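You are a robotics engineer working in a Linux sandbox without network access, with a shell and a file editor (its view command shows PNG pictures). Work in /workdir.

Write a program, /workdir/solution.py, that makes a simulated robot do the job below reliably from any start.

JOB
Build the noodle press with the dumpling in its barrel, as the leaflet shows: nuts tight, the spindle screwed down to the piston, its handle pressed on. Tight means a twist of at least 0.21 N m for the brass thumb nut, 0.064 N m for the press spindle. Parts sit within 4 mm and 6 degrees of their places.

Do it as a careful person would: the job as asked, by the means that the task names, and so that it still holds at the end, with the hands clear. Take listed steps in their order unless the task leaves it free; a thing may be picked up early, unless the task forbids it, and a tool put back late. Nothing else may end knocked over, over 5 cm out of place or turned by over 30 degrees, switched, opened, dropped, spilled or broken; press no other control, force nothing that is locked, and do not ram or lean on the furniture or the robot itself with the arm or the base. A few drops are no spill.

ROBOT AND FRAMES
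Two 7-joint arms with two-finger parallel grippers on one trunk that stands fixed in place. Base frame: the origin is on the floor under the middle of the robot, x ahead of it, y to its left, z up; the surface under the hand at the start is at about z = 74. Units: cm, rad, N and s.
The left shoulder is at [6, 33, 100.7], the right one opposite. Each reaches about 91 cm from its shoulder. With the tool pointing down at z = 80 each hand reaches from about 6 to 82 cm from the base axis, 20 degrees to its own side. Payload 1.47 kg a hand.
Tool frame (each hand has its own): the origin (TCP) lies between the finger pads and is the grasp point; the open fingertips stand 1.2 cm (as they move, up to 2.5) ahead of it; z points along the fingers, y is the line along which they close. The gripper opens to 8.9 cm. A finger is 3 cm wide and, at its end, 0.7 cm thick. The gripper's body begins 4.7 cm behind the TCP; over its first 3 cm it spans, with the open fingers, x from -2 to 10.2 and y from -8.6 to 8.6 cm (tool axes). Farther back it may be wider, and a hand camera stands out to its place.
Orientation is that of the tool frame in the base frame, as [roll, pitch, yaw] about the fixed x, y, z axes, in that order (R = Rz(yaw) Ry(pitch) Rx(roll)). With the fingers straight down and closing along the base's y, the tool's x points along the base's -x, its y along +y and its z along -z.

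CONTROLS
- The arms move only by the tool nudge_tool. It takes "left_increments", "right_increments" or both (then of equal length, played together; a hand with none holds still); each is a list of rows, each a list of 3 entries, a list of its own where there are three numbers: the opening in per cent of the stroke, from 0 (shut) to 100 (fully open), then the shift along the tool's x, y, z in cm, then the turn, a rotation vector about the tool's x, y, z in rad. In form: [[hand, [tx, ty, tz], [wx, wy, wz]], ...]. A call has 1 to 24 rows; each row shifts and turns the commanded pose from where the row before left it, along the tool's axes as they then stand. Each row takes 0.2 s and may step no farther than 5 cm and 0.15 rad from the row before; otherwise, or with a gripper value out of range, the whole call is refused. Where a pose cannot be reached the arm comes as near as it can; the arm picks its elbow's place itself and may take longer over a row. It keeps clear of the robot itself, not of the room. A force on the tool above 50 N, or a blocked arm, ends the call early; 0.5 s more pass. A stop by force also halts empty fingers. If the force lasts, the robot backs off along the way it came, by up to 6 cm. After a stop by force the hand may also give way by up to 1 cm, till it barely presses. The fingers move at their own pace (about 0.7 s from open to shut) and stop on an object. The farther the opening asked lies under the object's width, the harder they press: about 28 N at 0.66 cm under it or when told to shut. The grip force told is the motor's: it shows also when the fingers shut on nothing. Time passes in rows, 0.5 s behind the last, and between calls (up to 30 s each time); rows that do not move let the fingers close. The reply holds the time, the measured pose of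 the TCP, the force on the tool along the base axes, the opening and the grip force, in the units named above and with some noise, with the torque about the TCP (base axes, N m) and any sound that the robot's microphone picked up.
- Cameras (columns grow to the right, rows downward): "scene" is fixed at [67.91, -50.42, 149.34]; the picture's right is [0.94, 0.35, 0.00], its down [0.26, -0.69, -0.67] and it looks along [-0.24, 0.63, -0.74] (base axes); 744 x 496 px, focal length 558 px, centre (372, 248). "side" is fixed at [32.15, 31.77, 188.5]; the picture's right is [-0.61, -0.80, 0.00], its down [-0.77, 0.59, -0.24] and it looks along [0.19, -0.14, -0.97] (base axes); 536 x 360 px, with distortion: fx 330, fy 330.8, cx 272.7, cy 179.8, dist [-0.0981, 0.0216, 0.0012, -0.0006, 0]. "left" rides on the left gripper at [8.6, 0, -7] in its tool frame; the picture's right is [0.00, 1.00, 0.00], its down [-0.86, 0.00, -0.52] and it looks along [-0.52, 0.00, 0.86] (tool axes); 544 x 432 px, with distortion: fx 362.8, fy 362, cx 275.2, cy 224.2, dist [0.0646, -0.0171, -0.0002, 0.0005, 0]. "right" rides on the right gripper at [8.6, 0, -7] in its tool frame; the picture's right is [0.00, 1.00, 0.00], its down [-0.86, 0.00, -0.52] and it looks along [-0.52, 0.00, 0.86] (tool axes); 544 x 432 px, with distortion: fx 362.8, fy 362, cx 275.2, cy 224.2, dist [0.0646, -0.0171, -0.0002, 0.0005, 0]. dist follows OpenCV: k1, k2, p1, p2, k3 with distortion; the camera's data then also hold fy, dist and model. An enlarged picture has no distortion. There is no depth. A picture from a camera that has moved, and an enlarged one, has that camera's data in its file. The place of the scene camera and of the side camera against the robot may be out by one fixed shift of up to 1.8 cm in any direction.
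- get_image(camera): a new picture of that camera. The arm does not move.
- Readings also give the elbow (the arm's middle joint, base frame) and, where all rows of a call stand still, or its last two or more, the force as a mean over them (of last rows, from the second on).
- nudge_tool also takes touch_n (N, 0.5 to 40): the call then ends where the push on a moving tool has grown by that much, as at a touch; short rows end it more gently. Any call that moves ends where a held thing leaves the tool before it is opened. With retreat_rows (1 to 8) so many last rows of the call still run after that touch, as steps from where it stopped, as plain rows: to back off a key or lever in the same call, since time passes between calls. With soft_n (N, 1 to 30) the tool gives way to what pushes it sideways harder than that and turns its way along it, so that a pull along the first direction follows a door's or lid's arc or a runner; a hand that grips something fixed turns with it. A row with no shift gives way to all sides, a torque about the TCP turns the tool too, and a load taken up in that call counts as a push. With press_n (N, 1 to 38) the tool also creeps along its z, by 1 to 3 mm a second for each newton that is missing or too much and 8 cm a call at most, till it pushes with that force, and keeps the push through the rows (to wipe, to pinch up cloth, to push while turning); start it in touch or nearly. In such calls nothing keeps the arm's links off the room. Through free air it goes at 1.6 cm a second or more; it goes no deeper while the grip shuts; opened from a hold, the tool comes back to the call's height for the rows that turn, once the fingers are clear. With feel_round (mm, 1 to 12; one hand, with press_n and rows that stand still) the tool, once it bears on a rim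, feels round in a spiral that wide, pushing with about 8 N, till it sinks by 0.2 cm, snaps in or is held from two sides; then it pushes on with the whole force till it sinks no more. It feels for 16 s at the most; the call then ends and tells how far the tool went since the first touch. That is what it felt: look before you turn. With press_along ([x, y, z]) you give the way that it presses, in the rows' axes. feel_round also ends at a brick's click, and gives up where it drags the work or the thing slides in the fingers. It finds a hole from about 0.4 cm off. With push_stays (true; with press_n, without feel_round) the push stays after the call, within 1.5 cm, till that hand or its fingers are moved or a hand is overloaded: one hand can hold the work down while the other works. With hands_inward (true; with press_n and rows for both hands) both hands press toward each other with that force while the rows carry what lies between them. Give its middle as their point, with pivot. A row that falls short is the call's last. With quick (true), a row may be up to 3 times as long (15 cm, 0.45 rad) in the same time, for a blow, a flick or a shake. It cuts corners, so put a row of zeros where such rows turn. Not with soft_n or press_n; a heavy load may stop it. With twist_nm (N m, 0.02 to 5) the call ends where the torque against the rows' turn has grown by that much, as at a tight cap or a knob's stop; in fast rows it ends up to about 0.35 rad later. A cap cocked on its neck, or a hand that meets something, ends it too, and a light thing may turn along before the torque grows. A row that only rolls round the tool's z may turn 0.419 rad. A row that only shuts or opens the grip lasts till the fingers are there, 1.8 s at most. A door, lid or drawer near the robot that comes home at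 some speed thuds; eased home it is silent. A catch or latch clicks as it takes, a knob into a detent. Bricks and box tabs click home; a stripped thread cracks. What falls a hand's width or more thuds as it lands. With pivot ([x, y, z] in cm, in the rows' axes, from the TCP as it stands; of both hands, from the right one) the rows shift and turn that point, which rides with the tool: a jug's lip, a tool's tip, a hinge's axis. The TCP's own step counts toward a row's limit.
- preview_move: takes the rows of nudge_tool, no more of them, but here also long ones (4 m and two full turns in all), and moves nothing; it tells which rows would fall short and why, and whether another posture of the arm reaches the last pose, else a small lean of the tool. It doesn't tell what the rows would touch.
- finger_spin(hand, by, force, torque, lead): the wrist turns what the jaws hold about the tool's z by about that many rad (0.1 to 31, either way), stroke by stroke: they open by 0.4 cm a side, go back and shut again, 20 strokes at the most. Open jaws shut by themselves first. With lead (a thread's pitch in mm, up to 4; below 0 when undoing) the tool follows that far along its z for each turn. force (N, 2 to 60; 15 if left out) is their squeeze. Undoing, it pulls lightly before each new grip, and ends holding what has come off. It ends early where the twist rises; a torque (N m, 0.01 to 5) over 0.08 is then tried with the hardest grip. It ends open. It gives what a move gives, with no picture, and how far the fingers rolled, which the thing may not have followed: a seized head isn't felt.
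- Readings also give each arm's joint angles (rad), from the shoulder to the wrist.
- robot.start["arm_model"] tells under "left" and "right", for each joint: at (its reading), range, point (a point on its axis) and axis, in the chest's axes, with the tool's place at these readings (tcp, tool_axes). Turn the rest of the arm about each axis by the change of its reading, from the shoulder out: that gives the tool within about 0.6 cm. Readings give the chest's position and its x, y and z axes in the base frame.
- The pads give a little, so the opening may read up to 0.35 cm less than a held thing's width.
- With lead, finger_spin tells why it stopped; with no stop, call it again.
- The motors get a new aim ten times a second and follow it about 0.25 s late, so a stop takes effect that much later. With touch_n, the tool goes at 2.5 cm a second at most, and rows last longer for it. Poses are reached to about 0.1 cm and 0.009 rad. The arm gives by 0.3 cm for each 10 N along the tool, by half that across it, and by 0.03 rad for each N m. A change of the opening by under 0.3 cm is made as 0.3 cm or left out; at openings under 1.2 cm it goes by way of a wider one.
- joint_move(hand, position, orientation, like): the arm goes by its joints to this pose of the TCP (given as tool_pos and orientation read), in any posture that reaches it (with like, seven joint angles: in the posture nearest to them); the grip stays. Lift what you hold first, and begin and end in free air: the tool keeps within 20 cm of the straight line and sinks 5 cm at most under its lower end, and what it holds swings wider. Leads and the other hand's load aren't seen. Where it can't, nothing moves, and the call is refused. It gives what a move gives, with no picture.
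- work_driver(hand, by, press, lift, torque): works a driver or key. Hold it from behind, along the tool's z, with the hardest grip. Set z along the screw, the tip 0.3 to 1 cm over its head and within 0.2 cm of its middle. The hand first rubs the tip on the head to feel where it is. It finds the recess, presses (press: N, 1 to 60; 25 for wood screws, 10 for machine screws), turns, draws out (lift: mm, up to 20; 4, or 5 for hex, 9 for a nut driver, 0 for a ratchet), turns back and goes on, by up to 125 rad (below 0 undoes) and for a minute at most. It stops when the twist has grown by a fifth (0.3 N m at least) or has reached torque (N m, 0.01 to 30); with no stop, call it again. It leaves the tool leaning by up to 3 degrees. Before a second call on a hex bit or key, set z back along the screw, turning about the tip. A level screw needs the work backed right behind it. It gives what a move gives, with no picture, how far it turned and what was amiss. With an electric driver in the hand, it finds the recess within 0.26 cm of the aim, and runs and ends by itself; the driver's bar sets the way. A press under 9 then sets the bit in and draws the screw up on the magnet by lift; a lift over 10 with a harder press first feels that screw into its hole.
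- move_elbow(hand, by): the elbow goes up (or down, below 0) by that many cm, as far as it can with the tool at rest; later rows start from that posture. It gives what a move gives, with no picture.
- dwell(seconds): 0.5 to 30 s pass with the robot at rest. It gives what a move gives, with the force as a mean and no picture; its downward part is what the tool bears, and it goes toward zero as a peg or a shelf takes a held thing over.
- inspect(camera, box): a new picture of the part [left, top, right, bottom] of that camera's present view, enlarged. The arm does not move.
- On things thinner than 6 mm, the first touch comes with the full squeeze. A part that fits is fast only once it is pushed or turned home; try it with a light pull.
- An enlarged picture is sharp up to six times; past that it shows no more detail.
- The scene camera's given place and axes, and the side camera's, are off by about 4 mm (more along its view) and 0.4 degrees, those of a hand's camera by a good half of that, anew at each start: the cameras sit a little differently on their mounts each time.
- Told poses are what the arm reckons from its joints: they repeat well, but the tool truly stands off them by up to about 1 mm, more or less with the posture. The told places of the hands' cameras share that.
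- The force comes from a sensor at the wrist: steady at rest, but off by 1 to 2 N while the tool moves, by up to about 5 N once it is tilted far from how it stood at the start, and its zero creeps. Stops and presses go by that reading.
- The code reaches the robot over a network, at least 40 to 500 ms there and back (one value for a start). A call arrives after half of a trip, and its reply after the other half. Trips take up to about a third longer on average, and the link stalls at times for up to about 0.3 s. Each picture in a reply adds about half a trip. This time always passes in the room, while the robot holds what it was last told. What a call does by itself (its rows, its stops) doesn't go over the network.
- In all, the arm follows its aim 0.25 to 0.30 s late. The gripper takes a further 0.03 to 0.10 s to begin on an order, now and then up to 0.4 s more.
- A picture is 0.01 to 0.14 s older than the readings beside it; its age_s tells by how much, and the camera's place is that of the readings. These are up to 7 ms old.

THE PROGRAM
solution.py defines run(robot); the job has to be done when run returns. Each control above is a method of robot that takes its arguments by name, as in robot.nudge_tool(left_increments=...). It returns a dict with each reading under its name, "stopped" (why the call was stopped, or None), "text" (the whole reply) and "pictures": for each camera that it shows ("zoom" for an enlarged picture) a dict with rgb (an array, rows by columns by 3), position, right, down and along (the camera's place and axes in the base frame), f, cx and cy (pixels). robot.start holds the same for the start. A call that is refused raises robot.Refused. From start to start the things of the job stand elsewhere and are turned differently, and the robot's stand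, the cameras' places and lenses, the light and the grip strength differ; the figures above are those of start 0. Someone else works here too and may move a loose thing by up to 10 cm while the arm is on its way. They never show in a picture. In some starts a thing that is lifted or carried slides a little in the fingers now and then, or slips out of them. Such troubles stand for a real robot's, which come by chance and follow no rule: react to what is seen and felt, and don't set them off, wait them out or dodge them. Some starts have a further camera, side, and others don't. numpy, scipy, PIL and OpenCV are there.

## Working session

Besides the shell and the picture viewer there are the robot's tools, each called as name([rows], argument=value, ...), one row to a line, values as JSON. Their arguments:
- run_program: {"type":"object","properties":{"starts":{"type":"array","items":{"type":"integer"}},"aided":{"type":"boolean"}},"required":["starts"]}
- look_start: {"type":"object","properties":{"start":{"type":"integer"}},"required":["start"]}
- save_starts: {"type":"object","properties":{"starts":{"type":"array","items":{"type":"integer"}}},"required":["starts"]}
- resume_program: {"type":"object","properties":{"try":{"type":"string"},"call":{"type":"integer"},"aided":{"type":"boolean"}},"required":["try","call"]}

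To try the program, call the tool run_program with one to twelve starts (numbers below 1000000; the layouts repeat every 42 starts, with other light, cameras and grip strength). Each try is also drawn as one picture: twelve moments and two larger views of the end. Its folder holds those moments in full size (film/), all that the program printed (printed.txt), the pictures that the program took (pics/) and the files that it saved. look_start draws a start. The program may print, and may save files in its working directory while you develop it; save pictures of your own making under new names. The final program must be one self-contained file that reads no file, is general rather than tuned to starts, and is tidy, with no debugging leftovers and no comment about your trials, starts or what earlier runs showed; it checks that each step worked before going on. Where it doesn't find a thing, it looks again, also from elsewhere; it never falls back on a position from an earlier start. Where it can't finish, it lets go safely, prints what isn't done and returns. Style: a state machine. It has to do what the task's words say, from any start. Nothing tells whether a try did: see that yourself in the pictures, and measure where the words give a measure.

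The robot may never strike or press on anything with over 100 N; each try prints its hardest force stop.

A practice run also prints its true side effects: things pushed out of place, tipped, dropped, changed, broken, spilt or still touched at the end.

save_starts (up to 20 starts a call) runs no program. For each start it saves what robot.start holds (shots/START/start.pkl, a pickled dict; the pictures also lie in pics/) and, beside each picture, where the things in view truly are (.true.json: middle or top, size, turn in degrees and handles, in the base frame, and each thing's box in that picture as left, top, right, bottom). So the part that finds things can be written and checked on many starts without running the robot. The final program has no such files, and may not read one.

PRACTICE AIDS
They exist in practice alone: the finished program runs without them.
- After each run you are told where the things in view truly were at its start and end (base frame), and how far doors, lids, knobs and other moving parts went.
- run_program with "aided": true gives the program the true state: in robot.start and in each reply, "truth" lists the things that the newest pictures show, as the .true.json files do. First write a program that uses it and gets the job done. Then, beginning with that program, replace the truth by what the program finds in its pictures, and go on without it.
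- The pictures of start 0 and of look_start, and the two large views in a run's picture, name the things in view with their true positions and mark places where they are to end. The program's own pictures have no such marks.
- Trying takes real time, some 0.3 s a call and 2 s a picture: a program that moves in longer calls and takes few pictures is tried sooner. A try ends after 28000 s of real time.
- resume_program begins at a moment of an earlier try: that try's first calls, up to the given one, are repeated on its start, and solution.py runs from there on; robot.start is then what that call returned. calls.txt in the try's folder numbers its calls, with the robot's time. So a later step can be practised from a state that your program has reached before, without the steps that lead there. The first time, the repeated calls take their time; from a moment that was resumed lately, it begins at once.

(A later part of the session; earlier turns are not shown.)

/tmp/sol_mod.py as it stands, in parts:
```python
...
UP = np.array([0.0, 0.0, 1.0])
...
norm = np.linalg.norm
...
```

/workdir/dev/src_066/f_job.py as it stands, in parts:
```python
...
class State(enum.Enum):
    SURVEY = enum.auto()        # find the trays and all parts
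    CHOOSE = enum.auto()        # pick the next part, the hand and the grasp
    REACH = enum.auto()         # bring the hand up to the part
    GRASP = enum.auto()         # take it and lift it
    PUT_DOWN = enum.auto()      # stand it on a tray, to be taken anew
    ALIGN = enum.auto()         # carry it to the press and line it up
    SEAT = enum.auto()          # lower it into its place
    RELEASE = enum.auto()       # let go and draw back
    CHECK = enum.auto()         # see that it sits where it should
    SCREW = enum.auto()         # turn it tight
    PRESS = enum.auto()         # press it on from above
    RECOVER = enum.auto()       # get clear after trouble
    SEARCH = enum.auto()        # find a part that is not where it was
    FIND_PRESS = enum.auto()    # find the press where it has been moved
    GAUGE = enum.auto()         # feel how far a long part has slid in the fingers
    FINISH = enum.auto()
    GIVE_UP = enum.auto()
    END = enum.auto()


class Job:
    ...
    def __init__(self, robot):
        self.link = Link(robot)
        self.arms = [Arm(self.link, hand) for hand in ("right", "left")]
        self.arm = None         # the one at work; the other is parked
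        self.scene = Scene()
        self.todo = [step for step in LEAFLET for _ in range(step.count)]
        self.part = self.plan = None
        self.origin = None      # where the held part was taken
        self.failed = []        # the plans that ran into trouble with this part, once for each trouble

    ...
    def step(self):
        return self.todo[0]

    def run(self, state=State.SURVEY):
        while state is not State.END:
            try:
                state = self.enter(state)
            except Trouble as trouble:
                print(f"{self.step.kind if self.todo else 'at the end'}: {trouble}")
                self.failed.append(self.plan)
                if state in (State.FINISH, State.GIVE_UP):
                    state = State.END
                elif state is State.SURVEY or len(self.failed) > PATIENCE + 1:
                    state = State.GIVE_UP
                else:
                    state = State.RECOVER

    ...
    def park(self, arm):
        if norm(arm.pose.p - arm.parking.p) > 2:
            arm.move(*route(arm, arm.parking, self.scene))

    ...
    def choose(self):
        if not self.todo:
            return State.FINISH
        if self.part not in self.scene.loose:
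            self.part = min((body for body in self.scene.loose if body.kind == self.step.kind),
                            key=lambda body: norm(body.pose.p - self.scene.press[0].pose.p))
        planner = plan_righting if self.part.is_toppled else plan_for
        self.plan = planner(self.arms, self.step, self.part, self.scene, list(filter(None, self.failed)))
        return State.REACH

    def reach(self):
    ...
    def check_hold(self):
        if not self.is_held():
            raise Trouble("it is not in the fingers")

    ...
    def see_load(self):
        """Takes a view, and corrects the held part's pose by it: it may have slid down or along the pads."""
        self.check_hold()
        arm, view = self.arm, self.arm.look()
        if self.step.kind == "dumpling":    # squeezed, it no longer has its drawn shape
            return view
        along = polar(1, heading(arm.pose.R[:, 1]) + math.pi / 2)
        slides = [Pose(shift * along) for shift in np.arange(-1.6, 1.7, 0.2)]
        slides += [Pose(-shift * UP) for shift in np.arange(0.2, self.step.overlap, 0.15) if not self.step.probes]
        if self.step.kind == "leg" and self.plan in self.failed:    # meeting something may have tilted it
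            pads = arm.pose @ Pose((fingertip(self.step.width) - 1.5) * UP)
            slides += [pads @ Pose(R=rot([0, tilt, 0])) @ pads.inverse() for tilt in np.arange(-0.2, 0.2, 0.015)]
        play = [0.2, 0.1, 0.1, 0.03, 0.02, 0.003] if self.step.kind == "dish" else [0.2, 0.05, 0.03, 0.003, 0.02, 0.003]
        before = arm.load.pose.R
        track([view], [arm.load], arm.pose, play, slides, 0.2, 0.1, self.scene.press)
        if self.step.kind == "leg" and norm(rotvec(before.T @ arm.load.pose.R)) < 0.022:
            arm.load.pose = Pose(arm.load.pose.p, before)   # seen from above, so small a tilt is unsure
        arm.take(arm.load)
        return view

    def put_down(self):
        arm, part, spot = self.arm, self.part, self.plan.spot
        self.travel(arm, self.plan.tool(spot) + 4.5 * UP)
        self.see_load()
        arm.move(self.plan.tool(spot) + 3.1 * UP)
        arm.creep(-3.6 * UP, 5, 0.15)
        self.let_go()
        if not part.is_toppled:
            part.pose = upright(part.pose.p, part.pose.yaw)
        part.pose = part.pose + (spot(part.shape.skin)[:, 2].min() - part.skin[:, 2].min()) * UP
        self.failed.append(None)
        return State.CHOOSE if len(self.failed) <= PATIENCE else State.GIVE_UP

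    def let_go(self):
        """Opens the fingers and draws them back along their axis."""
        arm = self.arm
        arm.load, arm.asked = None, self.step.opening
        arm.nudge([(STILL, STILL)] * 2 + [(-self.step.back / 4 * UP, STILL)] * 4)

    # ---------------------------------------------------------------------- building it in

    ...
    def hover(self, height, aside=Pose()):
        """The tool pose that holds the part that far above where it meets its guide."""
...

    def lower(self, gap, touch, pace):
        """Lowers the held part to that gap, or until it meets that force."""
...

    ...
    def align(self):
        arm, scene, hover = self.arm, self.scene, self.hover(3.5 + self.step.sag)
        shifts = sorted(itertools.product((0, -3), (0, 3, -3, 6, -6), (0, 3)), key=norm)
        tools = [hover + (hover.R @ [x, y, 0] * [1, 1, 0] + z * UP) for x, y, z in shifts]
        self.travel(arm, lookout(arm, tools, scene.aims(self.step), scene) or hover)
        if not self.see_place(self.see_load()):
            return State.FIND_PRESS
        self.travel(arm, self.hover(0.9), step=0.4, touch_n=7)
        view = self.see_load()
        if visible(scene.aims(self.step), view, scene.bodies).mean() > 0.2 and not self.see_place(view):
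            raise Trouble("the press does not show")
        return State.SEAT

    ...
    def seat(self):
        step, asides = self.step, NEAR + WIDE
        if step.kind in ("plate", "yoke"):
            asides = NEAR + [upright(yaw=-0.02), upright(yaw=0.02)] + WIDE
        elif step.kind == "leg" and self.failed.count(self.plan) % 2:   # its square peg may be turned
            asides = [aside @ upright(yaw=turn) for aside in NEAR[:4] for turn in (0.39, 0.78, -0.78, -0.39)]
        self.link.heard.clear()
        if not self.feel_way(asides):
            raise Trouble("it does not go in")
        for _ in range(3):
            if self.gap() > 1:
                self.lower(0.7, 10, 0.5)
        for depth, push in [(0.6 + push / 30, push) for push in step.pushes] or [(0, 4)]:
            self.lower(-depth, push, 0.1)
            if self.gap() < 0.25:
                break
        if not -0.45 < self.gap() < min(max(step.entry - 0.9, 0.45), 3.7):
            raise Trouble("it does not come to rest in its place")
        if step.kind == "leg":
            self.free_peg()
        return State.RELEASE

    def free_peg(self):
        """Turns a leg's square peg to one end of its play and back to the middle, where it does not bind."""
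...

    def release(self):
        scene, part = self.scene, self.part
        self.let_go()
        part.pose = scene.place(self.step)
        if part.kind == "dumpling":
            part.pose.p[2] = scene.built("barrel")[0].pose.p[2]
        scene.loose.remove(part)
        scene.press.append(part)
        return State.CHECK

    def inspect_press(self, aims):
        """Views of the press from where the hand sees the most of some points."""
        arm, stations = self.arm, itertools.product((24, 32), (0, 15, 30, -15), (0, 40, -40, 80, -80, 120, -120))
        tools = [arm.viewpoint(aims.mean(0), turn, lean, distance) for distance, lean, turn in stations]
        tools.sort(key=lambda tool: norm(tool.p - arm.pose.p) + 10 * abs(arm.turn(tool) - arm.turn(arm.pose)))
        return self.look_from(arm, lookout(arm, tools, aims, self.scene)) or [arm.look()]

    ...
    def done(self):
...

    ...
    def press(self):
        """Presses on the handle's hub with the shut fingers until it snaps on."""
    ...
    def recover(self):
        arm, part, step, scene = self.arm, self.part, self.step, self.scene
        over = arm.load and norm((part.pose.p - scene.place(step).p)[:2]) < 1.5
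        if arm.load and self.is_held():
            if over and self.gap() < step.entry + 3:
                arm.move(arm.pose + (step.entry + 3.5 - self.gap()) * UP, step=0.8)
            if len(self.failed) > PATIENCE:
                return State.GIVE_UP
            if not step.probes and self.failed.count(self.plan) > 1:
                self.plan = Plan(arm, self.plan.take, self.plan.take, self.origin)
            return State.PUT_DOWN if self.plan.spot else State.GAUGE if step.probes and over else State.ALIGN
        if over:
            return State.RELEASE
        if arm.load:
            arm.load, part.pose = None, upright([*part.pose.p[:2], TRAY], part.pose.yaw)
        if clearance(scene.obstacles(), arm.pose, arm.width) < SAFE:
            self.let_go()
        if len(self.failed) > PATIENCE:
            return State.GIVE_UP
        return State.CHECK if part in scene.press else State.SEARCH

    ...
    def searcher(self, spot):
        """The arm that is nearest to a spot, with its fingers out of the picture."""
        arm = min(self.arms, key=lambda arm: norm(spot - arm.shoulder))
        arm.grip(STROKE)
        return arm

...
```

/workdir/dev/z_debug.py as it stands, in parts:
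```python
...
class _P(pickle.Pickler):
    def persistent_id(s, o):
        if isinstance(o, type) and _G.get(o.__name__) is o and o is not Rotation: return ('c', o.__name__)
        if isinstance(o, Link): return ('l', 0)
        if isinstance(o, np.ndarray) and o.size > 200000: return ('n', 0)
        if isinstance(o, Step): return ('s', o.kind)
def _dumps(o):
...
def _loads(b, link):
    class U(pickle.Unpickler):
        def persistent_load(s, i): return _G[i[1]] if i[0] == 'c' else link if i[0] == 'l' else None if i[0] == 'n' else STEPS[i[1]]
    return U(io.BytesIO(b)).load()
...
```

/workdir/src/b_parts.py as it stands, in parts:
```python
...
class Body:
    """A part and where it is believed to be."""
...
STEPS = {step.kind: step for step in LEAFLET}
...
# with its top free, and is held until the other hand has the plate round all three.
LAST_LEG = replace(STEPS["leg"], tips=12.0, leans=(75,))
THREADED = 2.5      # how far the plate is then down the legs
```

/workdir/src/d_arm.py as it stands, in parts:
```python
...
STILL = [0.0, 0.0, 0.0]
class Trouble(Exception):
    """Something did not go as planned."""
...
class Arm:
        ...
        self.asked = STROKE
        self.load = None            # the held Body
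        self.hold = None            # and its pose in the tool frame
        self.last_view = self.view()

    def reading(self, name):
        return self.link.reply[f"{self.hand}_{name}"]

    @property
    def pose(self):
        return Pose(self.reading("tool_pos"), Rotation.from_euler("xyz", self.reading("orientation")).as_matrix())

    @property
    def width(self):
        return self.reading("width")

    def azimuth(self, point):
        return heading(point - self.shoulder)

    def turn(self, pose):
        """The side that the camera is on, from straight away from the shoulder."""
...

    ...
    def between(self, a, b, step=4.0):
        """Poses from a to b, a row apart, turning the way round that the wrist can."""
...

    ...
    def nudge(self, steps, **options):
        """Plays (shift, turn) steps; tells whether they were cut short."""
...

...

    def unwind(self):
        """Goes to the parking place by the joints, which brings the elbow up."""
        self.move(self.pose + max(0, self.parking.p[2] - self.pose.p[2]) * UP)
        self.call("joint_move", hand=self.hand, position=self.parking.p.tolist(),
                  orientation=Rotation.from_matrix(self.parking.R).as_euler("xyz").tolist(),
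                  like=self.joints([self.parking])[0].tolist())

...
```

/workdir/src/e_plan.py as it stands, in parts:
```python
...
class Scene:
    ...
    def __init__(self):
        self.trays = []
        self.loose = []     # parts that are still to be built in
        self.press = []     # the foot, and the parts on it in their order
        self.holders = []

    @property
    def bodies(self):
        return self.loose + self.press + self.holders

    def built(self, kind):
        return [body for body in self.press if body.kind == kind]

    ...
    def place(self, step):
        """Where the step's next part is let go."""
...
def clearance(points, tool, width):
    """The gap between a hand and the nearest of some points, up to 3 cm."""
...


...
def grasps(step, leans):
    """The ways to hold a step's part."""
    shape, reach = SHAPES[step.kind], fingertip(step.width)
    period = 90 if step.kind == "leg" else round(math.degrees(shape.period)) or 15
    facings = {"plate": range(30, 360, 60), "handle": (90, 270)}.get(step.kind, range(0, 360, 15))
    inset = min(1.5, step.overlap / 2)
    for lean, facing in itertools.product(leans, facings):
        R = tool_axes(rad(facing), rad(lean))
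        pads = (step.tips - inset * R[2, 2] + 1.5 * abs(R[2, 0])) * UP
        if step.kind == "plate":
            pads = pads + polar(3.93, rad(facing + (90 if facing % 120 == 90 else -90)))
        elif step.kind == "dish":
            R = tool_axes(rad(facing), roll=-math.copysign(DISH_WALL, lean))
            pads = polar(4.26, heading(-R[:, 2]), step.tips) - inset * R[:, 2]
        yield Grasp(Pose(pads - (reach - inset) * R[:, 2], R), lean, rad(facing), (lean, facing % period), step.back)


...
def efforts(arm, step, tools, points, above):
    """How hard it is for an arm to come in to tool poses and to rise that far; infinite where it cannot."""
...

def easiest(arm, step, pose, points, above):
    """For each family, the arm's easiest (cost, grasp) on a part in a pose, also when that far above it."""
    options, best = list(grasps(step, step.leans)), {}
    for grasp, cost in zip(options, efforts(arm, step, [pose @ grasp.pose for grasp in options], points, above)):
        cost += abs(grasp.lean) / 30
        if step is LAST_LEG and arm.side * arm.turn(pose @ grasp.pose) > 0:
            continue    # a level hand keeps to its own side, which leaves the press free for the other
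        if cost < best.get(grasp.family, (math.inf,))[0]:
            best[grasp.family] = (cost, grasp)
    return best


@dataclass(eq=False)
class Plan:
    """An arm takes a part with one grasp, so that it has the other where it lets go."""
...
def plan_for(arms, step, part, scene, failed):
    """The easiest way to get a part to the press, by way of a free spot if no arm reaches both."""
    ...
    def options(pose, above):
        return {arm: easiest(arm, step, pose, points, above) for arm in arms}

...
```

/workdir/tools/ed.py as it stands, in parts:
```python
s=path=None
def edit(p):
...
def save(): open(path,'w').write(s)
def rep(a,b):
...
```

```bash
cd /workdir; cat > /tmp/e3.py <<'EOF'
import ed
from ed import *
edit('b_parts.py')
rep('''LAST_LEG = replace(STEPS["leg"], tips=12.0, leans=(75,))
THREADED = 2.5      # how far the plate is then down the legs
''','''LAST_LEG = replace(STEPS["leg"], tips=11.3, leans=(75,))
''')
edit('e_plan.py')
rep('''        self.holders = []

    @property
    def bodies(self):
        return self.loose + self.press + self.holders
''','''        self.holders = []
        self.hands = []     # the one that holds the last leg, while it does

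    @property
    def bodies(self):
        return self.loose + self.press + self.holders + self.hands
''')
between('def easiest(', '@dataclass(eq=False)\nclass Plan', '''def easiest(arm, step, pose, points, above, hands):
    """For each family, the arm's easiest (cost, grasp) on a part in a pose, also when that far above it."""
    options, best = list(grasps(step, step.leans)), {}
    tools = [pose @ grasp.pose for grasp in options]
    for grasp, tool, cost in zip(options, tools, efforts(arm, step, tools, points, above)):
        cost += abs(grasp.lean) / 30
        cost += sum(3 - clearance(hand.skin, tool + above * UP, step.opening) for hand in hands)
        if step is LAST_LEG:    # the wrist cannot swing a level hand from one side to the other
            inward = arm.side * arm.turn(tool) > 0
            grasp.family, cost = (*grasp.family, inward), cost + inward
        if cost < best.get(grasp.family, (math.inf,))[0]:
            best[grasp.family] = (cost, grasp)
    return best


''')
rep('easiest(arm, step, pose, points, above) for arm','easiest(arm, step, pose, points, above, scene.hands) for arm')
edit('f_job.py')
rep('''    RELEASE = enum.auto() ''','''    HOLD = enum.auto()          # keep hold of the last leg while the other hand goes on
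    RELEASE = enum.auto() ''')
rep('''        self.arm = None         # the one at work; the other is parked
''','''        self.arm = None         # the one at work
        self.helper = None      # the other one while it holds the last leg; else it is parked
''')
rep('''    def run(self, state=State.SURVEY):''','''    @property
    def free_arms(self):
        return [arm for arm in self.arms if arm is not self.helper]

    def run(self, state=State.SURVEY):''')
rep('''        planner = plan_righting if self.part.is_toppled else plan_for
        self.plan = planner(self.arms, self.step, self.part, self.scene, list(filter(None, self.failed)))
        return State.REACH
''','''        task = (self.part, self.scene, list(filter(None, self.failed)))
        self.todo[0] = STEPS[self.step.kind]
        if self.step.kind == "leg" and len(self.scene.built("leg")) == 2 and len(self.failed) < 3:
            plate = next(body for body in self.scene.loose if body.kind == "plate")
            arm = max(self.arms, key=lambda arm: norm(plate.pose.p - arm.shoulder))
            with contextlib.suppress(Trouble):
                self.plan, self.todo[0] = plan_for([arm], LAST_LEG, *task), LAST_LEG
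                return State.REACH
        self.plan = (plan_righting if self.part.is_toppled else plan_for)(self.free_arms, self.step, *task)
        return State.REACH
''')
rep('''        if self.step.kind == "dumpling":    # squeezed, it no longer has its drawn shape
''','''        if self.step.kind == "dumpling" or self.step is LAST_LEG:   # squeezed out of shape, or out of sight
''')
rep('''        shifts = sorted(itertools.product((0, -3), (0, 3, -3, 6, -6), (0, 3)), key=norm)
        tools = [hover + (hover.R @ [x, y, 0] * [1, 1, 0] + z * UP) for x, y, z in shifts]
''','''        backs = (-8, -12, -4) if self.step is LAST_LEG else (0,)
        shifts = sorted(itertools.product((0, -3), (0, 3, -3, 6, -6), (0, 3)), key=norm)
        tools = [hover + (hover.R @ [x, y, back] * [1, 1, 0] + z * UP) for back in backs for x, y, z in shifts]
''')
rep('''            raise Trouble("it does not go in")
        for _ in range(3):''','''            raise Trouble("it does not go in")
        if self.helper:
            self.lower(self.room_over(self.helper), 10, 0.2)
            self.relieve()
        for _ in range(3):''')
rep('''            self.free_peg()
        return State.RELEASE
''','''            self.free_peg()
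        return State.HOLD if step is LAST_LEG else State.RELEASE
''')
between('    def release(self):','    def inspect_press','''    def build_in(self):
        scene, part = self.scene, self.part
        part.pose = scene.place(self.step)
        if part.kind == "dumpling":
            part.pose.p[2] = scene.built("barrel")[0].pose.p[2]
        scene.loose.remove(part)
        scene.press.append(part)

    def release(self):
        self.let_go()
        self.build_in()
        return State.CHECK

    def room_over(self, arm):
        """How near to its place the plate can come while that hand holds a leg."""
        return arm.pose.p[2] + 3.2 - self.scene.place(STEPS["plate"]).p[2]

    def hold(self):
        self.check_hold()
        if self.room_over(self.arm) > STEPS["plate"].entry - 1:     # the leg has slid, and too little of it is free
            return State.RELEASE
        self.build_in()
        self.helper, self.scene.hands = self.arm, [Body("hand", self.arm.pose)]
        self.helper.load, self.arm = None, self.free_arms[0]
        return self.done()

    def relieve(self):
        """Takes the hand that holds the last leg, if one does, off it and out of the way."""
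        if helper := self.helper:
            self.helper, self.scene.hands = None, []
            helper.let_go(LAST_LEG)
            self.park(helper)

''')
rep('''    def let_go(self):
        """Opens the fingers and draws them back along their axis."""
        arm = self.arm
        arm.load, arm.asked = None, self.step.opening
        arm.nudge([(STILL, STILL)] * 2 + [(-self.step.back / 4 * UP, STILL)] * 4)

''','')
ed.s=ed.s.replace('self.let_go()','self.arm.let_go(self.step)')
rep('''        arm, part, step, scene = self.arm, self.part, self.step, self.scene
        over =''','''        arm, part, step, scene = self.arm, self.part, self.step, self.scene
        if len(self.failed) > 3:
            self.relieve()
        over =''')
rep('''        arm = min(self.arms, key=lambda arm: norm(spot - arm.shoulder))''','''        arm = min(self.free_arms, key=lambda arm: norm(spot - arm.shoulder))''')
rep('''        arm = self.arm
        if arm and arm.load:
''','''        self.relieve()
        arm = self.arm
        if arm and arm.load:
''')
edit('d_arm.py')
rep('''    def unwind(self):''','''    def let_go(self, step):
        """Opens the fingers and draws them back along their axis."""
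        self.load, self.asked = None, step.opening
        self.nudge([(STILL, STILL)] * 2 + [(-step.back / 4 * UP, STILL)] * 4)

    def unwind(self):''')
save()
EOF
PYTHONPATH=tools:$PYTHONPATH python3 /tmp/e3.py; grep -n "let_go" src/*.py
sed -i 's/hand=Body(.hand.,a.pose); st=/THREADED=3.0; hand=Body("hand",a.pose); sc.hands=[hand]; st=/' /tmp/q.py
(PYTHONPATH=tools:$PYTHONPATH python3 /tmp/q.py $(seq 0 20) > /tmp/q1.txt 2>&1 &  sleep 3; PYTHONPATH=tools:$PYTHONPATH python3 /tmp/q.py $(seq 21 41) > /tmp/q2.txt 2>&1; wait); cat /tmp/q1.txt /tmp/q2.txt | cut -c1-150
```

```text
src/d_arm.py:158:    def let_go(self, step):
src/f_job.py:267:        self.arm.let_go(self.step)
src/f_job.py:372:        self.arm.let_go(self.step)
src/f_job.py:393:            helper.let_go(LAST_LEG)
src/f_job.py:475:        self.arm.let_go(self.step)
src/f_job.py:548:            self.arm.let_go(self.step)
src/f_job.py:651:            self.arm.let_go(self.step)
 0 !!! no hand can bring the leg to the press
 1 right turn   52   83 gap 3.0 2.3 slack 0.27 0.41 41cm/0.1s | plate  facing 330 [(1.9), (3.0), None, (1.9), (0.9), (3.0)] plategap 3.0 1.6
 2 right turn   48   82 gap 3.0 2.3 slack 0.33 0.50 41cm/0.1s | plate  facing 330 [(1.9), (3.0), None, (1.9), (0.9), (3.0)] plategap 3.0 1.6
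 3 !!! no hand can bring the leg to the press
 4 right turn   37   70 gap 3.0 2.3 slack 0.13 0.48 41cm/0.1s | plate  facing 330 [(1.9), (3.0), (3.0), (1.9), (0.9), (3.0)] plategap 3.0 1.6
 5 right turn   40   74 gap 3.0 2.7 slack 0.23 0.42 41cm/0.1s | plate  facing 330 [(1.9), (3.0), (3.0), (1.9), (0.9), (3.0)] plategap 3.0 1.6
 6 right turn   52   79 gap 3.0 2.7 slack 0.27 0.36 43cm/0.1s | plate  facing 330 [(1.9), (3.0), None, (1.9), (0.9), (3.0)] plategap 3.0 1.6
 7 right turn   41   72 gap 3.0 2.3 slack 0.15 0.42 41cm/0.1s | plate  facing 330 [(1.9), (3.0), None, (1.9), (0.9), (3.0)] plategap 3.0 1.6
 8 right turn   47   79 gap 3.0 2.3 slack 0.25 0.46 41cm/0.1s | plate  facing 330 [(1.9), (3.0), None, (1.9), (0.9), (3.0)] plategap 3.0 1.6
 9 right turn   40   69 gap 3.0 2.3 slack 0.08 0.35 41cm/0.1s | plate  facing 330 [(1.9), (3.0), None, (1.9), (0.9), (3.0)] plategap 3.0 1.6
10 right turn   37   66 gap 3.0 2.5 slack 0.13 0.44 42cm/0.1s | plate  facing 330 [(1.9), (3.0), (3.0), (1.9), (0.9), (3.0)] plategap 3.0 1.6
11 right turn   52   84 gap 3.0 2.4 slack 0.27 0.40 42cm/0.1s | plate  facing 330 [(1.9), (3.0), None, (1.9), (0.9), (3.0)] plategap 3.0 1.6
12 right turn   46   76 gap 3.0 2.3 slack 0.17 0.37 41cm/0.1s | plate  facing 270 [(1.9), (3.0), None, (1.9), (0.9), (3.0)] plategap 3.0 1.6
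13 right turn   39   76 gap 3.0 2.3 slack 0.21 0.50 41cm/0.1s | plate  facing 330 [(1.9), (3.0), None, (1.9), (0.9), (3.0)] plategap 3.0 1.6
14 right turn   47   79 gap 3.0 2.3 slack 0.25 0.46 41cm/0.1s | plate  facing 330 [(1.9), (3.0), None, (1.9), (0.9), (3.0)] plategap 3.0 1.6
15 right turn   48   83 gap 3.0 2.3 slack 0.33 0.45 41cm/0.1s | plate  facing 330 [(1.9), (3.0), None, (1.9), (0.9), (3.0)] plategap 3.0 1.6
16 right turn   44   76 gap 3.0 2.6 slack 0.32 0.56 43cm/0.1s | plate  facing 330 [(1.9), (3.0), None, (1.9), (0.9), (3.0)] plategap 3.0 1.6
17 right turn   52   86 gap 3.0 2.3 slack 0.27 0.42 42cm/0.1s | plate  facing 330 [(1.9), (3.0), None, (1.9), (0.9), (3.0)] plategap 3.0 1.6
18 right turn   44   79 gap 3.0 2.3 slack 0.32 0.36 41cm/0.1s | plate  facing 330 [(1.9), (3.0), None, (1.9), (0.9), (3.0)] plategap 3.0 1.6
19 right turn   35   66 gap 3.0 2.3 slack 0.06 0.38 42cm/0.1s | plate  facing 330 [(1.9), (3.0), (3.0), (1.9), (0.9), (3.0)] plategap 3.0 1.6
20 right turn   41   73 gap 3.0 2.6 slack 0.15 0.40 43cm/0.1s | plate  facing 330 [(1.9), (3.0), None, (1.9), (0.9), (3.0)] plategap 3.0 1.6
21 right turn   46   76 gap 3.0 2.3 slack 0.17 0.37 41cm/0.1s | plate  facing 330 [(1.9), (3.0), None, (1.9), (0.9), (3.0)] plategap 3.0 1.6
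22 right turn   47   79 gap 3.0 2.3 slack 0.25 0.46 41cm/0.1s | plate  facing 330 [(1.9), (3.0), None, (1.9), (0.9), (3.0)] plategap 3.0 1.6
23 right turn   51   81 gap 3.0 2.4 slack 0.36 0.53 42cm/0.1s | plate  facing 330 [(1.9), (3.0), None, (1.9), (0.9), (3.0)] plategap 3.0 1.6
24 right turn   44   78 gap 3.0 2.5 slack 0.32 0.41 42cm/0.1s | plate  facing 330 [(1.9), (3.0), None, (1.9), (0.9), (3.0)] plategap 3.0 1.6
25 right turn   38   73 gap 2.9 2.3 slack 0.15 0.53 41cm/0.1s | plate  facing 90 [None, (3.0), None, None, (0.5), (3.0)] plategap 3.0 1.6
26 right turn   37   70 gap 3.0 2.3 slack 0.13 0.48 41cm/0.1s | plate  facing 330 [(1.9), (3.0), (3.0), (1.9), (0.9), (3.0)] plategap 3.0 1.6
27 right turn   48   82 gap 3.0 2.3 slack 0.33 0.50 41cm/0.1s | plate  facing 330 [(1.9), (3.0), None, (1.9), (0.9), (3.0)] plategap 3.0 1.6
28 right turn   45   72 gap 3.0 2.3 slack 0.10 0.30 41cm/0.1s | plate  facing 330 [(1.9), (3.0), None, (1.9), (0.9), (3.0)] plategap 3.0 1.6
29 right turn   52   83 gap 3.0 2.3 slack 0.27 0.41 41cm/0.1s | plate  facing 330 [(1.9), (3.0), None, (1.9), (0.9), (3.0)] plategap 3.0 1.6
30 right turn   35   66 gap 3.0 2.4 slack 0.06 0.42 41cm/0.1s | plate  facing 330 [(1.9), (3.0), (3.0), (1.9), (0.9), (3.0)] plategap 3.0 1.6
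31 right turn   51   83 gap 3.0 2.3 slack 0.19 0.34 41cm/0.1s | plate  facing 330 [(1.9), (3.0), None, (1.9), (0.9), (3.0)] plategap 3.0 1.6
32 right turn  -74  -39 gap 1.1 3.0 slack 0.43 0.23 41cm/0.1s | plate  facing 330 [(3.0), (3.0), (3.0), (0.5), (2.7), (3.0)] plategap 3.0 1.6
33 right turn   50   76 gap 3.0 2.3 slack 0.13 0.26 41cm/0.1s | plate  facing 330 [(1.9), (3.0), None, (1.9), (0.9), (3.0)] plategap 3.0 1.6
34 right turn   38   73 gap 2.9 2.3 slack 0.15 0.53 41cm/0.1s | plate  facing 90 [None, (3.0), None, None, (0.5), (3.0)] plategap 3.0 1.6
35 right turn   35   67 gap 3.0 2.2 slack 0.06 0.40 41cm/0.1s | plate  facing 330 [(1.9), (3.0), None, (1.9), (0.9), (3.0)] plategap 3.0 1.6
36 right turn   46   75 gap 3.0 2.6 slack 0.17 0.35 42cm/0.1s | plate  facing 330 [(1.9), (3.0), None, (1.9), (0.9), (3.0)] plategap 3.0 1.6
37 right turn  -72  -36 gap 1.0 3.0 slack 0.52 0.04 41cm/0.1s | plate  facing 30 [(3.0), (3.0), (3.0), (0.5), (2.7), (3.0)] plategap 3.0 1.6
38 !!! no hand can bring the leg to the press
39 right turn   48   82 gap 3.0 2.3 slack 0.34 0.49 41cm/0.1s | plate  facing 330 [(1.9), (3.0), None, (1.9), (0.9), (3.0)] plategap 3.0 1.6
40 right turn   45   72 gap 3.0 2.3 slack 0.10 0.30 41cm/0.1s | plate  facing 330 [(1.9), (3.0), None, (1.9), (0.9), (3.0)] plategap 3.0 1.6
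41 right turn   39   73 gap 3.0 2.3 slack 0.21 0.57 41cm/0.1s | plate  facing 330 [(1.9), (3.0), (3.0), (1.9), (0.9), (3.0)] plategap 3.0 1.6
```

```bash
cd /workdir; cat > /tmp/e4.py <<'EOF'
import ed
from ed import *
edit('e_plan.py')
rep('''        cost += sum(3 - clearance(hand.skin, tool + above * UP, step.opening) for hand in hands)
''','''        cost += sum(3 - clearance(hand.skin, tool + (step.entry - 3) * UP, step.opening) for hand in hands)
''')
rep('''    facings = {"plate": range(30, 360, 60), "handle": (90, 270)}.get(step.kind, range(0, 360, 15))
''','''    facings = range(0, 360, 3 if step is LAST_LEG else 15)
    facings = {"plate": range(30, 360, 60), "handle": (90, 270)}.get(step.kind, facings)
''')
save()
EOF
PYTHONPATH=tools:$PYTHONPATH python3 /tmp/e4.py
(PYTHONPATH=tools:$PYTHONPATH python3 /tmp/q.py $(seq 0 20) > /tmp/q1.txt 2>&1 &  sleep 3; PYTHONPATH=tools:$PYTHONPATH python3 /tmp/q.py $(seq 21 41) > /tmp/q2.txt 2>&1; wait); cat /tmp/q1.txt /tmp/q2.txt | cut -c1-150
```

```text
 0 right turn   37   73 gap 3.0 2.3 slack 0.13 0.30 41cm/0.1s | plate  facing 330 [(2.2), (3.0), (3.0), (2.2), (0.7), (3.0)] plategap 3.0 1.6
 1 right turn   55   86 gap 3.0 2.4 slack 0.29 0.42 42cm/0.1s | plate  facing 330 [(1.7), (3.0), None, (1.7), (1.1), (3.0)] plategap 2.9 1.6
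 2 right turn   42   76 gap 3.0 2.3 slack 0.28 0.52 41cm/0.1s | plate  facing 330 [(2.4), (3.0), None, (2.4), (0.5), (3.0)] plategap 3.0 1.6
 3 right turn   36   73 gap 3.0 2.4 slack 0.09 0.30 42cm/0.1s | plate  facing 330 [(2.2), (3.0), (3.0), (2.2), (0.7), (3.0)] plategap 3.0 1.6
 4 right turn   40   73 gap 3.0 2.4 slack 0.16 0.50 42cm/0.1s | plate  facing 330 [(1.7), (3.0), (3.0), (1.7), (1.1), (3.0)] plategap 2.9 1.6
 5 right turn   37   71 gap 3.0 2.4 slack 0.18 0.52 40cm/0.1s | plate  facing 330 [(2.2), (3.0), (3.0), (2.2), (0.7), (3.0)] plategap 3.0 1.6
 6 right turn   58   85 gap 3.0 2.7 slack 0.31 0.38 43cm/0.1s | plate  facing 330 [(1.5), (3.0), None, (1.5), (1.3), (3.0)] plategap 2.8 1.6
 7 right turn   48   78 gap 3.0 2.5 slack 0.20 0.45 42cm/0.1s | plate  facing 330 [(1.5), (3.0), None, (1.5), (1.3), (3.0)] plategap 2.8 1.6
 8 right turn   50   82 gap 3.0 2.4 slack 0.27 0.48 42cm/0.1s | plate  facing 330 [(1.7), (3.0), None, (1.7), (1.1), (3.0)] plategap 2.9 1.6
 9 right turn   46   75 gap 3.0 2.5 slack 0.13 0.37 42cm/0.1s | plate  facing 330 [(1.5), (3.0), None, (1.5), (1.3), (3.0)] plategap 2.8 1.6
10 right turn   46   75 gap 2.6 2.5 slack 0.21 0.50 42cm/0.1s | plate  facing 330 [(1.3), (3.0), (3.0), (1.3), (1.5), (3.0)] plategap 2.8 1.6
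11 right turn   55   87 gap 3.0 2.4 slack 0.29 0.41 42cm/0.1s | plate  facing 330 [(1.7), (3.0), None, (1.7), (1.1), (3.0)] plategap 2.9 1.6
12 right turn   52   82 gap 3.0 2.5 slack 0.21 0.40 42cm/0.1s | plate  facing 330 [(1.5), (3.0), None, (1.5), (1.3), (3.0)] plategap 2.8 1.6
13 right turn   36   73 gap 3.0 2.3 slack 0.12 0.57 41cm/0.1s | plate  facing 330 [(2.2), (3.0), None, (2.2), (0.7), (3.0)] plategap 3.0 1.6
14 right turn   50   82 gap 3.0 2.4 slack 0.27 0.48 42cm/0.1s | plate  facing 330 [(1.7), (3.0), None, (1.7), (1.1), (3.0)] plategap 2.9 1.6
15 right turn   42   77 gap 3.0 2.3 slack 0.28 0.53 41cm/0.1s | plate  facing 330 [(2.4), (3.0), None, (2.4), (0.5), (3.0)] plategap 3.0 1.6
16 right turn   41   73 gap 3.0 2.6 slack 0.29 0.55 43cm/0.1s | plate  facing 330 [(2.2), (3.0), None, (2.2), (0.7), (3.0)] plategap 3.0 1.6
17 right turn   52   86 gap 3.0 2.3 slack 0.27 0.42 42cm/0.1s | plate  facing 330 [(1.9), (3.0), None, (1.9), (0.9), (3.0)] plategap 3.0 1.6
18 right turn   38   73 gap 3.0 2.3 slack 0.19 0.57 41cm/0.1s | plate  facing 330 [(2.4), (3.0), None, (2.4), (0.5), (3.0)] plategap 3.0 1.6
19 right turn   41   72 gap 3.0 2.3 slack 0.12 0.42 42cm/0.1s | plate  facing 330 [(1.5), (3.0), (3.0), (1.5), (1.3), (3.0)] plategap 2.8 1.6
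20 right turn   44   76 gap 3.0 2.6 slack 0.17 0.41 43cm/0.1s | plate  facing 330 [(1.7), (3.0), None, (1.7), (1.1), (3.0)] plategap 2.9 1.6
21 right turn   52   82 gap 3.0 2.5 slack 0.21 0.40 42cm/0.1s | plate  facing 330 [(1.5), (3.0), None, (1.5), (1.3), (3.0)] plategap 2.8 1.6
22 right turn   50   82 gap 3.0 2.4 slack 0.27 0.48 42cm/0.1s | plate  facing 330 [(1.7), (3.0), None, (1.7), (1.1), (3.0)] plategap 2.9 1.6
23 right turn   45   75 gap 3.0 2.4 slack 0.31 0.52 42cm/0.1s | plate  facing 330 [(2.4), (3.0), None, (2.4), (0.5), (3.0)] plategap 3.0 1.6
24 right turn   38   72 gap 3.0 2.5 slack 0.19 0.57 42cm/0.1s | plate  facing 330 [(2.4), (3.0), None, (2.4), (0.5), (3.0)] plategap 3.0 1.6
25 right turn   41   76 gap 3.0 2.3 slack 0.30 0.55 41cm/0.1s | plate  facing 90 [None, (3.0), None, None, (0.5), (3.0)] plategap 3.0 1.6
26 right turn   40   73 gap 3.0 2.4 slack 0.16 0.50 42cm/0.1s | plate  facing 330 [(1.7), (3.0), (3.0), (1.7), (1.1), (3.0)] plategap 2.9 1.6
27 right turn   42   76 gap 3.0 2.3 slack 0.28 0.52 41cm/0.1s | plate  facing 330 [(2.4), (3.0), None, (2.4), (0.5), (3.0)] plategap 3.0 1.6
28 right turn   51   78 gap 3.0 2.5 slack 0.14 0.32 42cm/0.1s | plate  facing 330 [(1.5), (3.0), None, (1.5), (1.3), (3.0)] plategap 2.8 1.6
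29 right turn   55   86 gap 3.0 2.4 slack 0.29 0.42 42cm/0.1s | plate  facing 330 [(1.7), (3.0), None, (1.7), (1.1), (3.0)] plategap 2.9 1.6
30 right turn   41   72 gap 3.0 2.9 slack 0.12 0.45 42cm/0.1s | plate  facing 330 [(1.5), (3.0), (3.0), (1.5), (1.3), (3.0)] plategap 2.8 1.6
31 right turn   51   83 gap 3.0 2.3 slack 0.19 0.34 41cm/0.1s | plate  facing 330 [(1.9), (3.0), None, (1.9), (0.9), (3.0)] plategap 3.0 1.6
32 right turn   36   70 gap 3.0 2.4 slack 0.15 0.58 42cm/0.1s | plate  facing 330 [(1.7), (3.0), (3.0), (1.7), (1.1), (3.0)] plategap 2.9 1.6
33 right turn   53   79 gap 3.0 2.4 slack 0.14 0.27 42cm/0.1s | plate  facing 330 [(1.7), (3.0), None, (1.7), (1.1), (3.0)] plategap 2.9 1.6
34 right turn   41   76 gap 3.0 2.3 slack 0.30 0.55 41cm/0.1s | plate  facing 90 [None, (3.0), None, None, (0.5), (3.0)] plategap 3.0 1.6
35 right turn   38   70 gap 3.0 2.2 slack 0.09 0.41 41cm/0.1s | plate  facing 330 [(1.7), (3.0), None, (1.7), (1.1), (3.0)] plategap 2.9 1.6
36 right turn   49   78 gap 3.0 2.5 slack 0.19 0.36 42cm/0.1s | plate  facing 330 [(1.7), (3.0), None, (1.7), (1.1), (3.0)] plategap 2.9 1.6
37 right turn   37   73 gap 3.0 2.3 slack 0.17 0.24 41cm/0.1s | plate  facing 330 [(1.7), (3.0), (3.0), (1.7), (1.1), (3.0)] plategap 2.9 1.6
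38 right turn   36   70 gap 3.0 2.3 slack 0.08 0.42 41cm/0.1s | plate  facing 330 [(2.4), (3.0), (3.0), (2.4), (0.5), (3.0)] plategap 3.0 1.6
39 right turn   42   76 gap 3.0 2.3 slack 0.28 0.53 41cm/0.1s | plate  facing 330 [(2.4), (3.0), None, (2.4), (0.5), (3.0)] plategap 3.0 1.6
40 right turn   51   78 gap 3.0 2.5 slack 0.14 0.32 42cm/0.1s | plate  facing 330 [(1.5), (3.0), None, (1.5), (1.3), (3.0)] plategap 2.8 1.6
41 right turn   39   73 gap 3.0 2.3 slack 0.21 0.57 41cm/0.1s | plate  facing 330 [(1.9), (3.0), (3.0), (1.9), (0.9), (3.0)] plategap 3.0 1.6
```

```bash
cd /workdir; cat > /tmp/e5.py <<'EOF'
import ed
from ed import *
edit('e_plan.py')
rep('''        if step is LAST_LEG:    # the wrist cannot swing a level hand from one side to the other
            inward = arm.side * arm.turn(tool) > 0
            grasp.family, cost = (*grasp.family, inward), cost + inward
''','''        if step is LAST_LEG and arm.side * arm.turn(tool) > 0:
            continue    # a level hand keeps to its own side, which leaves the press free for the other
''')
save()
EOF
PYTHONPATH=tools:$PYTHONPATH python3 /tmp/e5.py
sed -i "s/if isinstance(o, Step): return ('s', o.kind)/if isinstance(o, Step): return ('s', 'LAST' if o is LAST_LEG else o.kind)/; s/else STEPS\[i\[1\]\]/else STEPS.get(i[1], LAST_LEG)/" dev/z_debug.py
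python3 tools/build.py stop=CHOOSE:13 max=3
```

```text
2030 lines
```

run_program(starts=[0,1,7,10], aided=true)

```text
start 0: the program ran to its end; ended at 289 s after 129 calls; force stops 0; side effects: none; picture: runs/072_start0/film.png
truly, at the start (base frame, cm): cast iron press foot middle [61.2, 25.0, 75.6], turned -90.0 degrees; catch dish middle [49.5, 48.2, 75.2], turned -94.0 degrees; three-cornered plate middle [52.4, 68.5, 74.8], turned -94.0 degrees; three-armed yoke middle [67.8, 67.3, 75.4], turned -94.0 degrees; press leg middle [72.2, 6.5, 84.4], turned -90.0 degrees; brass sleeve middle [62.7, 6.5, 79.1], turned -90.0 degrees; press leg middle [72.2, -1.0, 84.4], turned -90.0 degrees; brass sleeve middle [62.7, -1.0, 79.1], turned -90.0 degrees; press leg middle [72.2, -8.5, 84.4], turned -90.0 degrees; brass sleeve middle [62.7, -8.5, 79.1], turned -90.0 degrees; holed die cup middle [60.4, 46.3, 75.6], turned -94.0 degrees; press barrel middle [62.7, -18.0, 77.5], turned -90.0 degrees; rice dumpling middle [48.7, -18.0, 76.1], turned -90.0 degrees; press piston middle [54.2, -8.5, 77.0], turned -90.0 degrees; brass thumb nut middle [47.2, 6.5, 75.1], turned -90.0 degrees; brass thumb nut middle [47.2, -1.0, 75.1], turned -90.0 degrees
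truly, at the end (base frame, cm): cast iron press foot middle [61.2, 25.0, 75.6], turned -90.0 degrees; catch dish middle [61.2, 25.2, 76.2], turned -79.0 degrees; three-cornered plate middle [63.0, 25.1, 83.6], turned -90.0 degrees; three-armed yoke middle [67.8, 67.3, 75.4], turned -94.0 degrees; press leg middle [68.4, 25.1, 85.4], turned -90.0 degrees; brass sleeve middle [62.7, 6.5, 79.1], turned -90.0 degrees; press leg middle [57.6, 31.3, 85.4], turned 30.0 degrees; brass sleeve middle [62.7, -1.0, 79.1], turned -90.0 degrees; press leg middle [57.6, 18.8, 85.4], turned -31.0 degrees; brass sleeve middle [62.7, -8.5, 79.1], turned -90.0 degrees; holed die cup middle [60.4, 46.3, 75.6], turned -94.0 degrees; press barrel middle [62.7, -18.0, 77.5], turned -90.0 degrees; rice dumpling middle [48.7, -18.0, 76.1], turned -90.0 degrees; press piston middle [54.2, -8.5, 77.0], turned -90.0 degrees; brass thumb nut middle [47.2, 6.5, 75.1], turned -90.0 degrees; brass thumb nut middle [47.2, -1.0, 75.1], turned -90.0 degrees
  long seat plate (call 124)
The noodle press is built.
clock 288.9 calls 129 left to do 13

start 1: the program ran to its end; ended at 427 s after 178 calls; force stops 0; side effects: none; picture: runs/072_start1/film.png
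truly, at the start (base frame, cm): cast iron press foot middle [56.2, 10.0, 75.6], turned -90.0 degrees; catch dish middle [45.7, 30.0, 75.2], turned -90.0 degrees; three-cornered plate middle [47.0, 50.5, 74.8], turned -90.0 degrees; three-armed yoke middle [62.5, 50.5, 75.4], turned -90.0 degrees; press leg middle [67.2, -8.5, 84.4], turned -90.0 degrees; brass sleeve middle [57.7, -8.5, 79.1], turned -90.0 degrees; press leg middle [67.2, -16.0, 84.4], turned -90.0 degrees; brass sleeve middle [57.7, -16.0, 79.1], turned -90.0 degrees; press leg middle [67.2, -23.5, 84.4], turned -90.0 degrees; brass sleeve middle [57.7, -23.5, 79.1], turned -90.0 degrees; holed die cup middle [56.7, 29.0, 75.6], turned -90.0 degrees; press barrel middle [57.7, -33.0, 77.5], turned -90.0 degrees; rice dumpling middle [43.7, -33.0, 76.1], turned -90.0 degrees; press piston middle [49.2, -23.5, 77.0], turned -90.0 degrees; brass thumb nut middle [42.2, -8.5, 75.1], turned -90.0 degrees; brass thumb nut middle [42.2, -16.0, 75.1], turned -90.0 degrees
truly, at the end (base frame, cm): cast iron press foot middle [56.2, 10.0, 75.6], turned -90.0 degrees; catch dish middle [56.2, 10.0, 76.2], turned -92.0 degrees; three-cornered plate middle [58.1, 10.0, 83.6], turned -90.0 degrees; three-armed yoke middle [62.5, 50.5, 75.4], turned -90.0 degrees; press leg middle [63.4, 10.0, 85.4], turned 0.0 degrees; brass sleeve middle [57.7, -8.5, 79.1], turned -90.0 degrees; press leg middle [52.6, 16.2, 85.4], turned 29.0 degrees; brass sleeve middle [57.7, -16.0, 79.1], turned -90.0 degrees; press leg middle [52.6, 3.8, 85.4], turned -31.0 degrees; brass sleeve middle [57.7, -23.5, 79.1], turned -90.0 degrees; holed die cup middle [56.7, 29.0, 75.6], turned -90.0 degrees; press barrel middle [57.7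, -33.0, 77.5], turned -90.0 degrees; rice dumpling middle [43.7, -33.0, 76.1], turned -90.0 degrees; press piston middle [49.2, -23.5, 77.0], turned -90.0 degrees; brass thumb nut middle [42.2, -8.5, 75.1], turned -90.0 degrees; brass thumb nut middle [42.2, -16.0, 75.1], turned -90.0 degrees
  (call 160, SEAT)
plate: it does not go in
  long seat plate (call 173)
The noodle press is built.
clock 427.1 calls 178 left to do 13

start 7: the program ran to its end; ended at 573 s after 236 calls; force stops 0; side effects: none; picture: runs/072_start7/film.png
truly, at the start (base frame, cm): cast iron press foot middle [51.2, 20.0, 75.6], turned -90.0 degrees; catch dish middle [40.7, 40.0, 75.2], turned -90.0 degrees; three-cornered plate middle [42.0, 60.5, 74.8], turned -90.0 degrees; three-armed yoke middle [57.5, 60.5, 75.4], turned -90.0 degrees; press leg middle [62.2, 1.5, 84.4], turned -90.0 degrees; brass sleeve middle [52.7, 1.5, 79.1], turned -90.0 degrees; press leg middle [62.2, -6.0, 84.4], turned -90.0 degrees; brass sleeve middle [52.7, -6.0, 79.1], turned -90.0 degrees; press leg middle [62.2, -13.5, 84.4], turned -90.0 degrees; brass sleeve middle [52.7, -13.5, 79.1], turned -90.0 degrees; holed die cup middle [51.7, 39.0, 75.6], turned -90.0 degrees; press barrel middle [52.7, -23.0, 77.5], turned -90.0 degrees; rice dumpling middle [38.7, -23.0, 76.1], turned -90.0 degrees; press piston middle [44.2, -13.5, 77.0], turned -90.0 degrees; brass thumb nut middle [37.2, 1.5, 75.1], turned -90.0 degrees; brass thumb nut middle [37.2, -6.0, 75.1], turned -90.0 degrees
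truly, at the end (base frame, cm): cast iron press foot middle [51.2, 20.0, 75.6], turned -90.0 degrees; catch dish middle [51.2, 20.0, 76.2], turned -75.0 degrees; three-cornered plate middle [53.0, 20.0, 83.6], turned -89.0 degrees; three-armed yoke middle [57.5, 60.5, 75.4], turned -90.0 degrees; press leg middle [58.4, 20.1, 85.4], turned 0.0 degrees; brass sleeve middle [52.7, 1.5, 79.1], turned -90.0 degrees; press leg middle [47.6, 26.3, 85.4], turned -60.0 degrees; brass sleeve middle [52.7, -6.0, 79.1], turned -90.0 degrees; press leg middle [47.6, 13.8, 85.4], turned -30.0 degrees; brass sleeve middle [52.7, -13.5, 79.1], turned -90.0 degrees; holed die cup middle [51.7, 39.0, 75.6], turned -90.0 degrees; press barrel middle [52.7, -23.0, 77.5], turned -90.0 degrees; rice dumpling middle [38.7, -23.0, 76.1], turned -90.0 degrees; press piston middle [44.2, -13.5, 77.0], turned -90.0 degrees; brass thumb nut middle [37.2, 1.5, 75.1], turned -90.0 degrees; brass thumb nut middle [37.2, -6.0, 75.1], turned -90.0 degrees
  (call 151, SEAT)
leg: it does not go in
  (call 185, SEAT)
leg: it does not go in
  long seat leg (call 210)
  long seat plate (call 231)
The noodle press is built.
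clock 572.6 calls 236 left to do 13

start 10: the program ran to its end; ended at 293 s after 135 calls; force stops 0; side effects: none; picture: runs/072_start10/film.png
truly, at the start (base frame, cm): cast iron press foot middle [50.3, 25.1, 75.6], turned -93.0 degrees; catch dish middle [41.3, 46.2, 75.2], turned -89.0 degrees; three-cornered plate middle [42.2, 66.7, 74.8], turned -89.0 degrees; three-armed yoke middle [57.7, 67.0, 75.4], turned -89.0 degrees; press leg middle [62.2, 6.5, 84.4], turned -90.0 degrees; brass sleeve middle [52.7, 6.5, 79.1], turned -90.0 degrees; press leg middle [62.2, -1.0, 84.4], turned -90.0 degrees; brass sleeve middle [52.7, -1.0, 79.1], turned -90.0 degrees; press leg middle [62.2, -8.5, 84.4], turned -90.0 degrees; brass sleeve middle [52.7, -8.5, 79.1], turned -90.0 degrees; holed die cup middle [52.3, 45.4, 75.6], turned -89.0 degrees; press barrel middle [52.7, -18.0, 77.5], turned -90.0 degrees; rice dumpling middle [38.7, -18.0, 76.1], turned -90.0 degrees; press piston middle [44.2, -8.5, 77.0], turned -90.0 degrees; brass thumb nut middle [37.2, 6.5, 75.1], turned -90.0 degrees; brass thumb nut middle [37.2, -1.0, 75.1], turned -90.0 degrees
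truly, at the end (base frame, cm): cast iron press foot middle [50.3, 25.0, 75.6], turned -93.0 degrees; catch dish middle [50.3, 25.1, 76.2], turned -80.0 degrees; three-cornered plate middle [52.1, 24.9, 83.6], turned -93.0 degrees; three-armed yoke middle [57.7, 67.0, 75.4], turned -89.0 degrees; press leg middle [57.5, 24.6, 85.4], turned -4.0 degrees; brass sleeve middle [52.7, 6.5, 79.1], turned -90.0 degrees; press leg middle [47.0, 31.5, 85.4], turned -64.0 degrees; brass sleeve middle [52.7, -1.0, 79.1], turned -90.0 degrees; press leg middle [46.3, 19.0, 85.4], turned -34.0 degrees; brass sleeve middle [52.7, -8.5, 79.1], turned -90.0 degrees; holed die cup middle [52.3, 45.4, 75.6], turned -89.0 degrees; press barrel middle [52.7, -18.0, 77.5], turned -90.0 degrees; rice dumpling middle [38.7, -18.0, 76.1], turned -90.0 degrees; press piston middle [44.2, -8.5, 77.0], turned -90.0 degrees; brass thumb nut middle [37.2, 6.5, 75.1], turned -90.0 degrees; brass thumb nut middle [37.2, -1.0, 75.1], turned -90.0 degrees
  long seat plate (call 130)
The noodle press is built.
clock 293.4 calls 135 left to do 13
```

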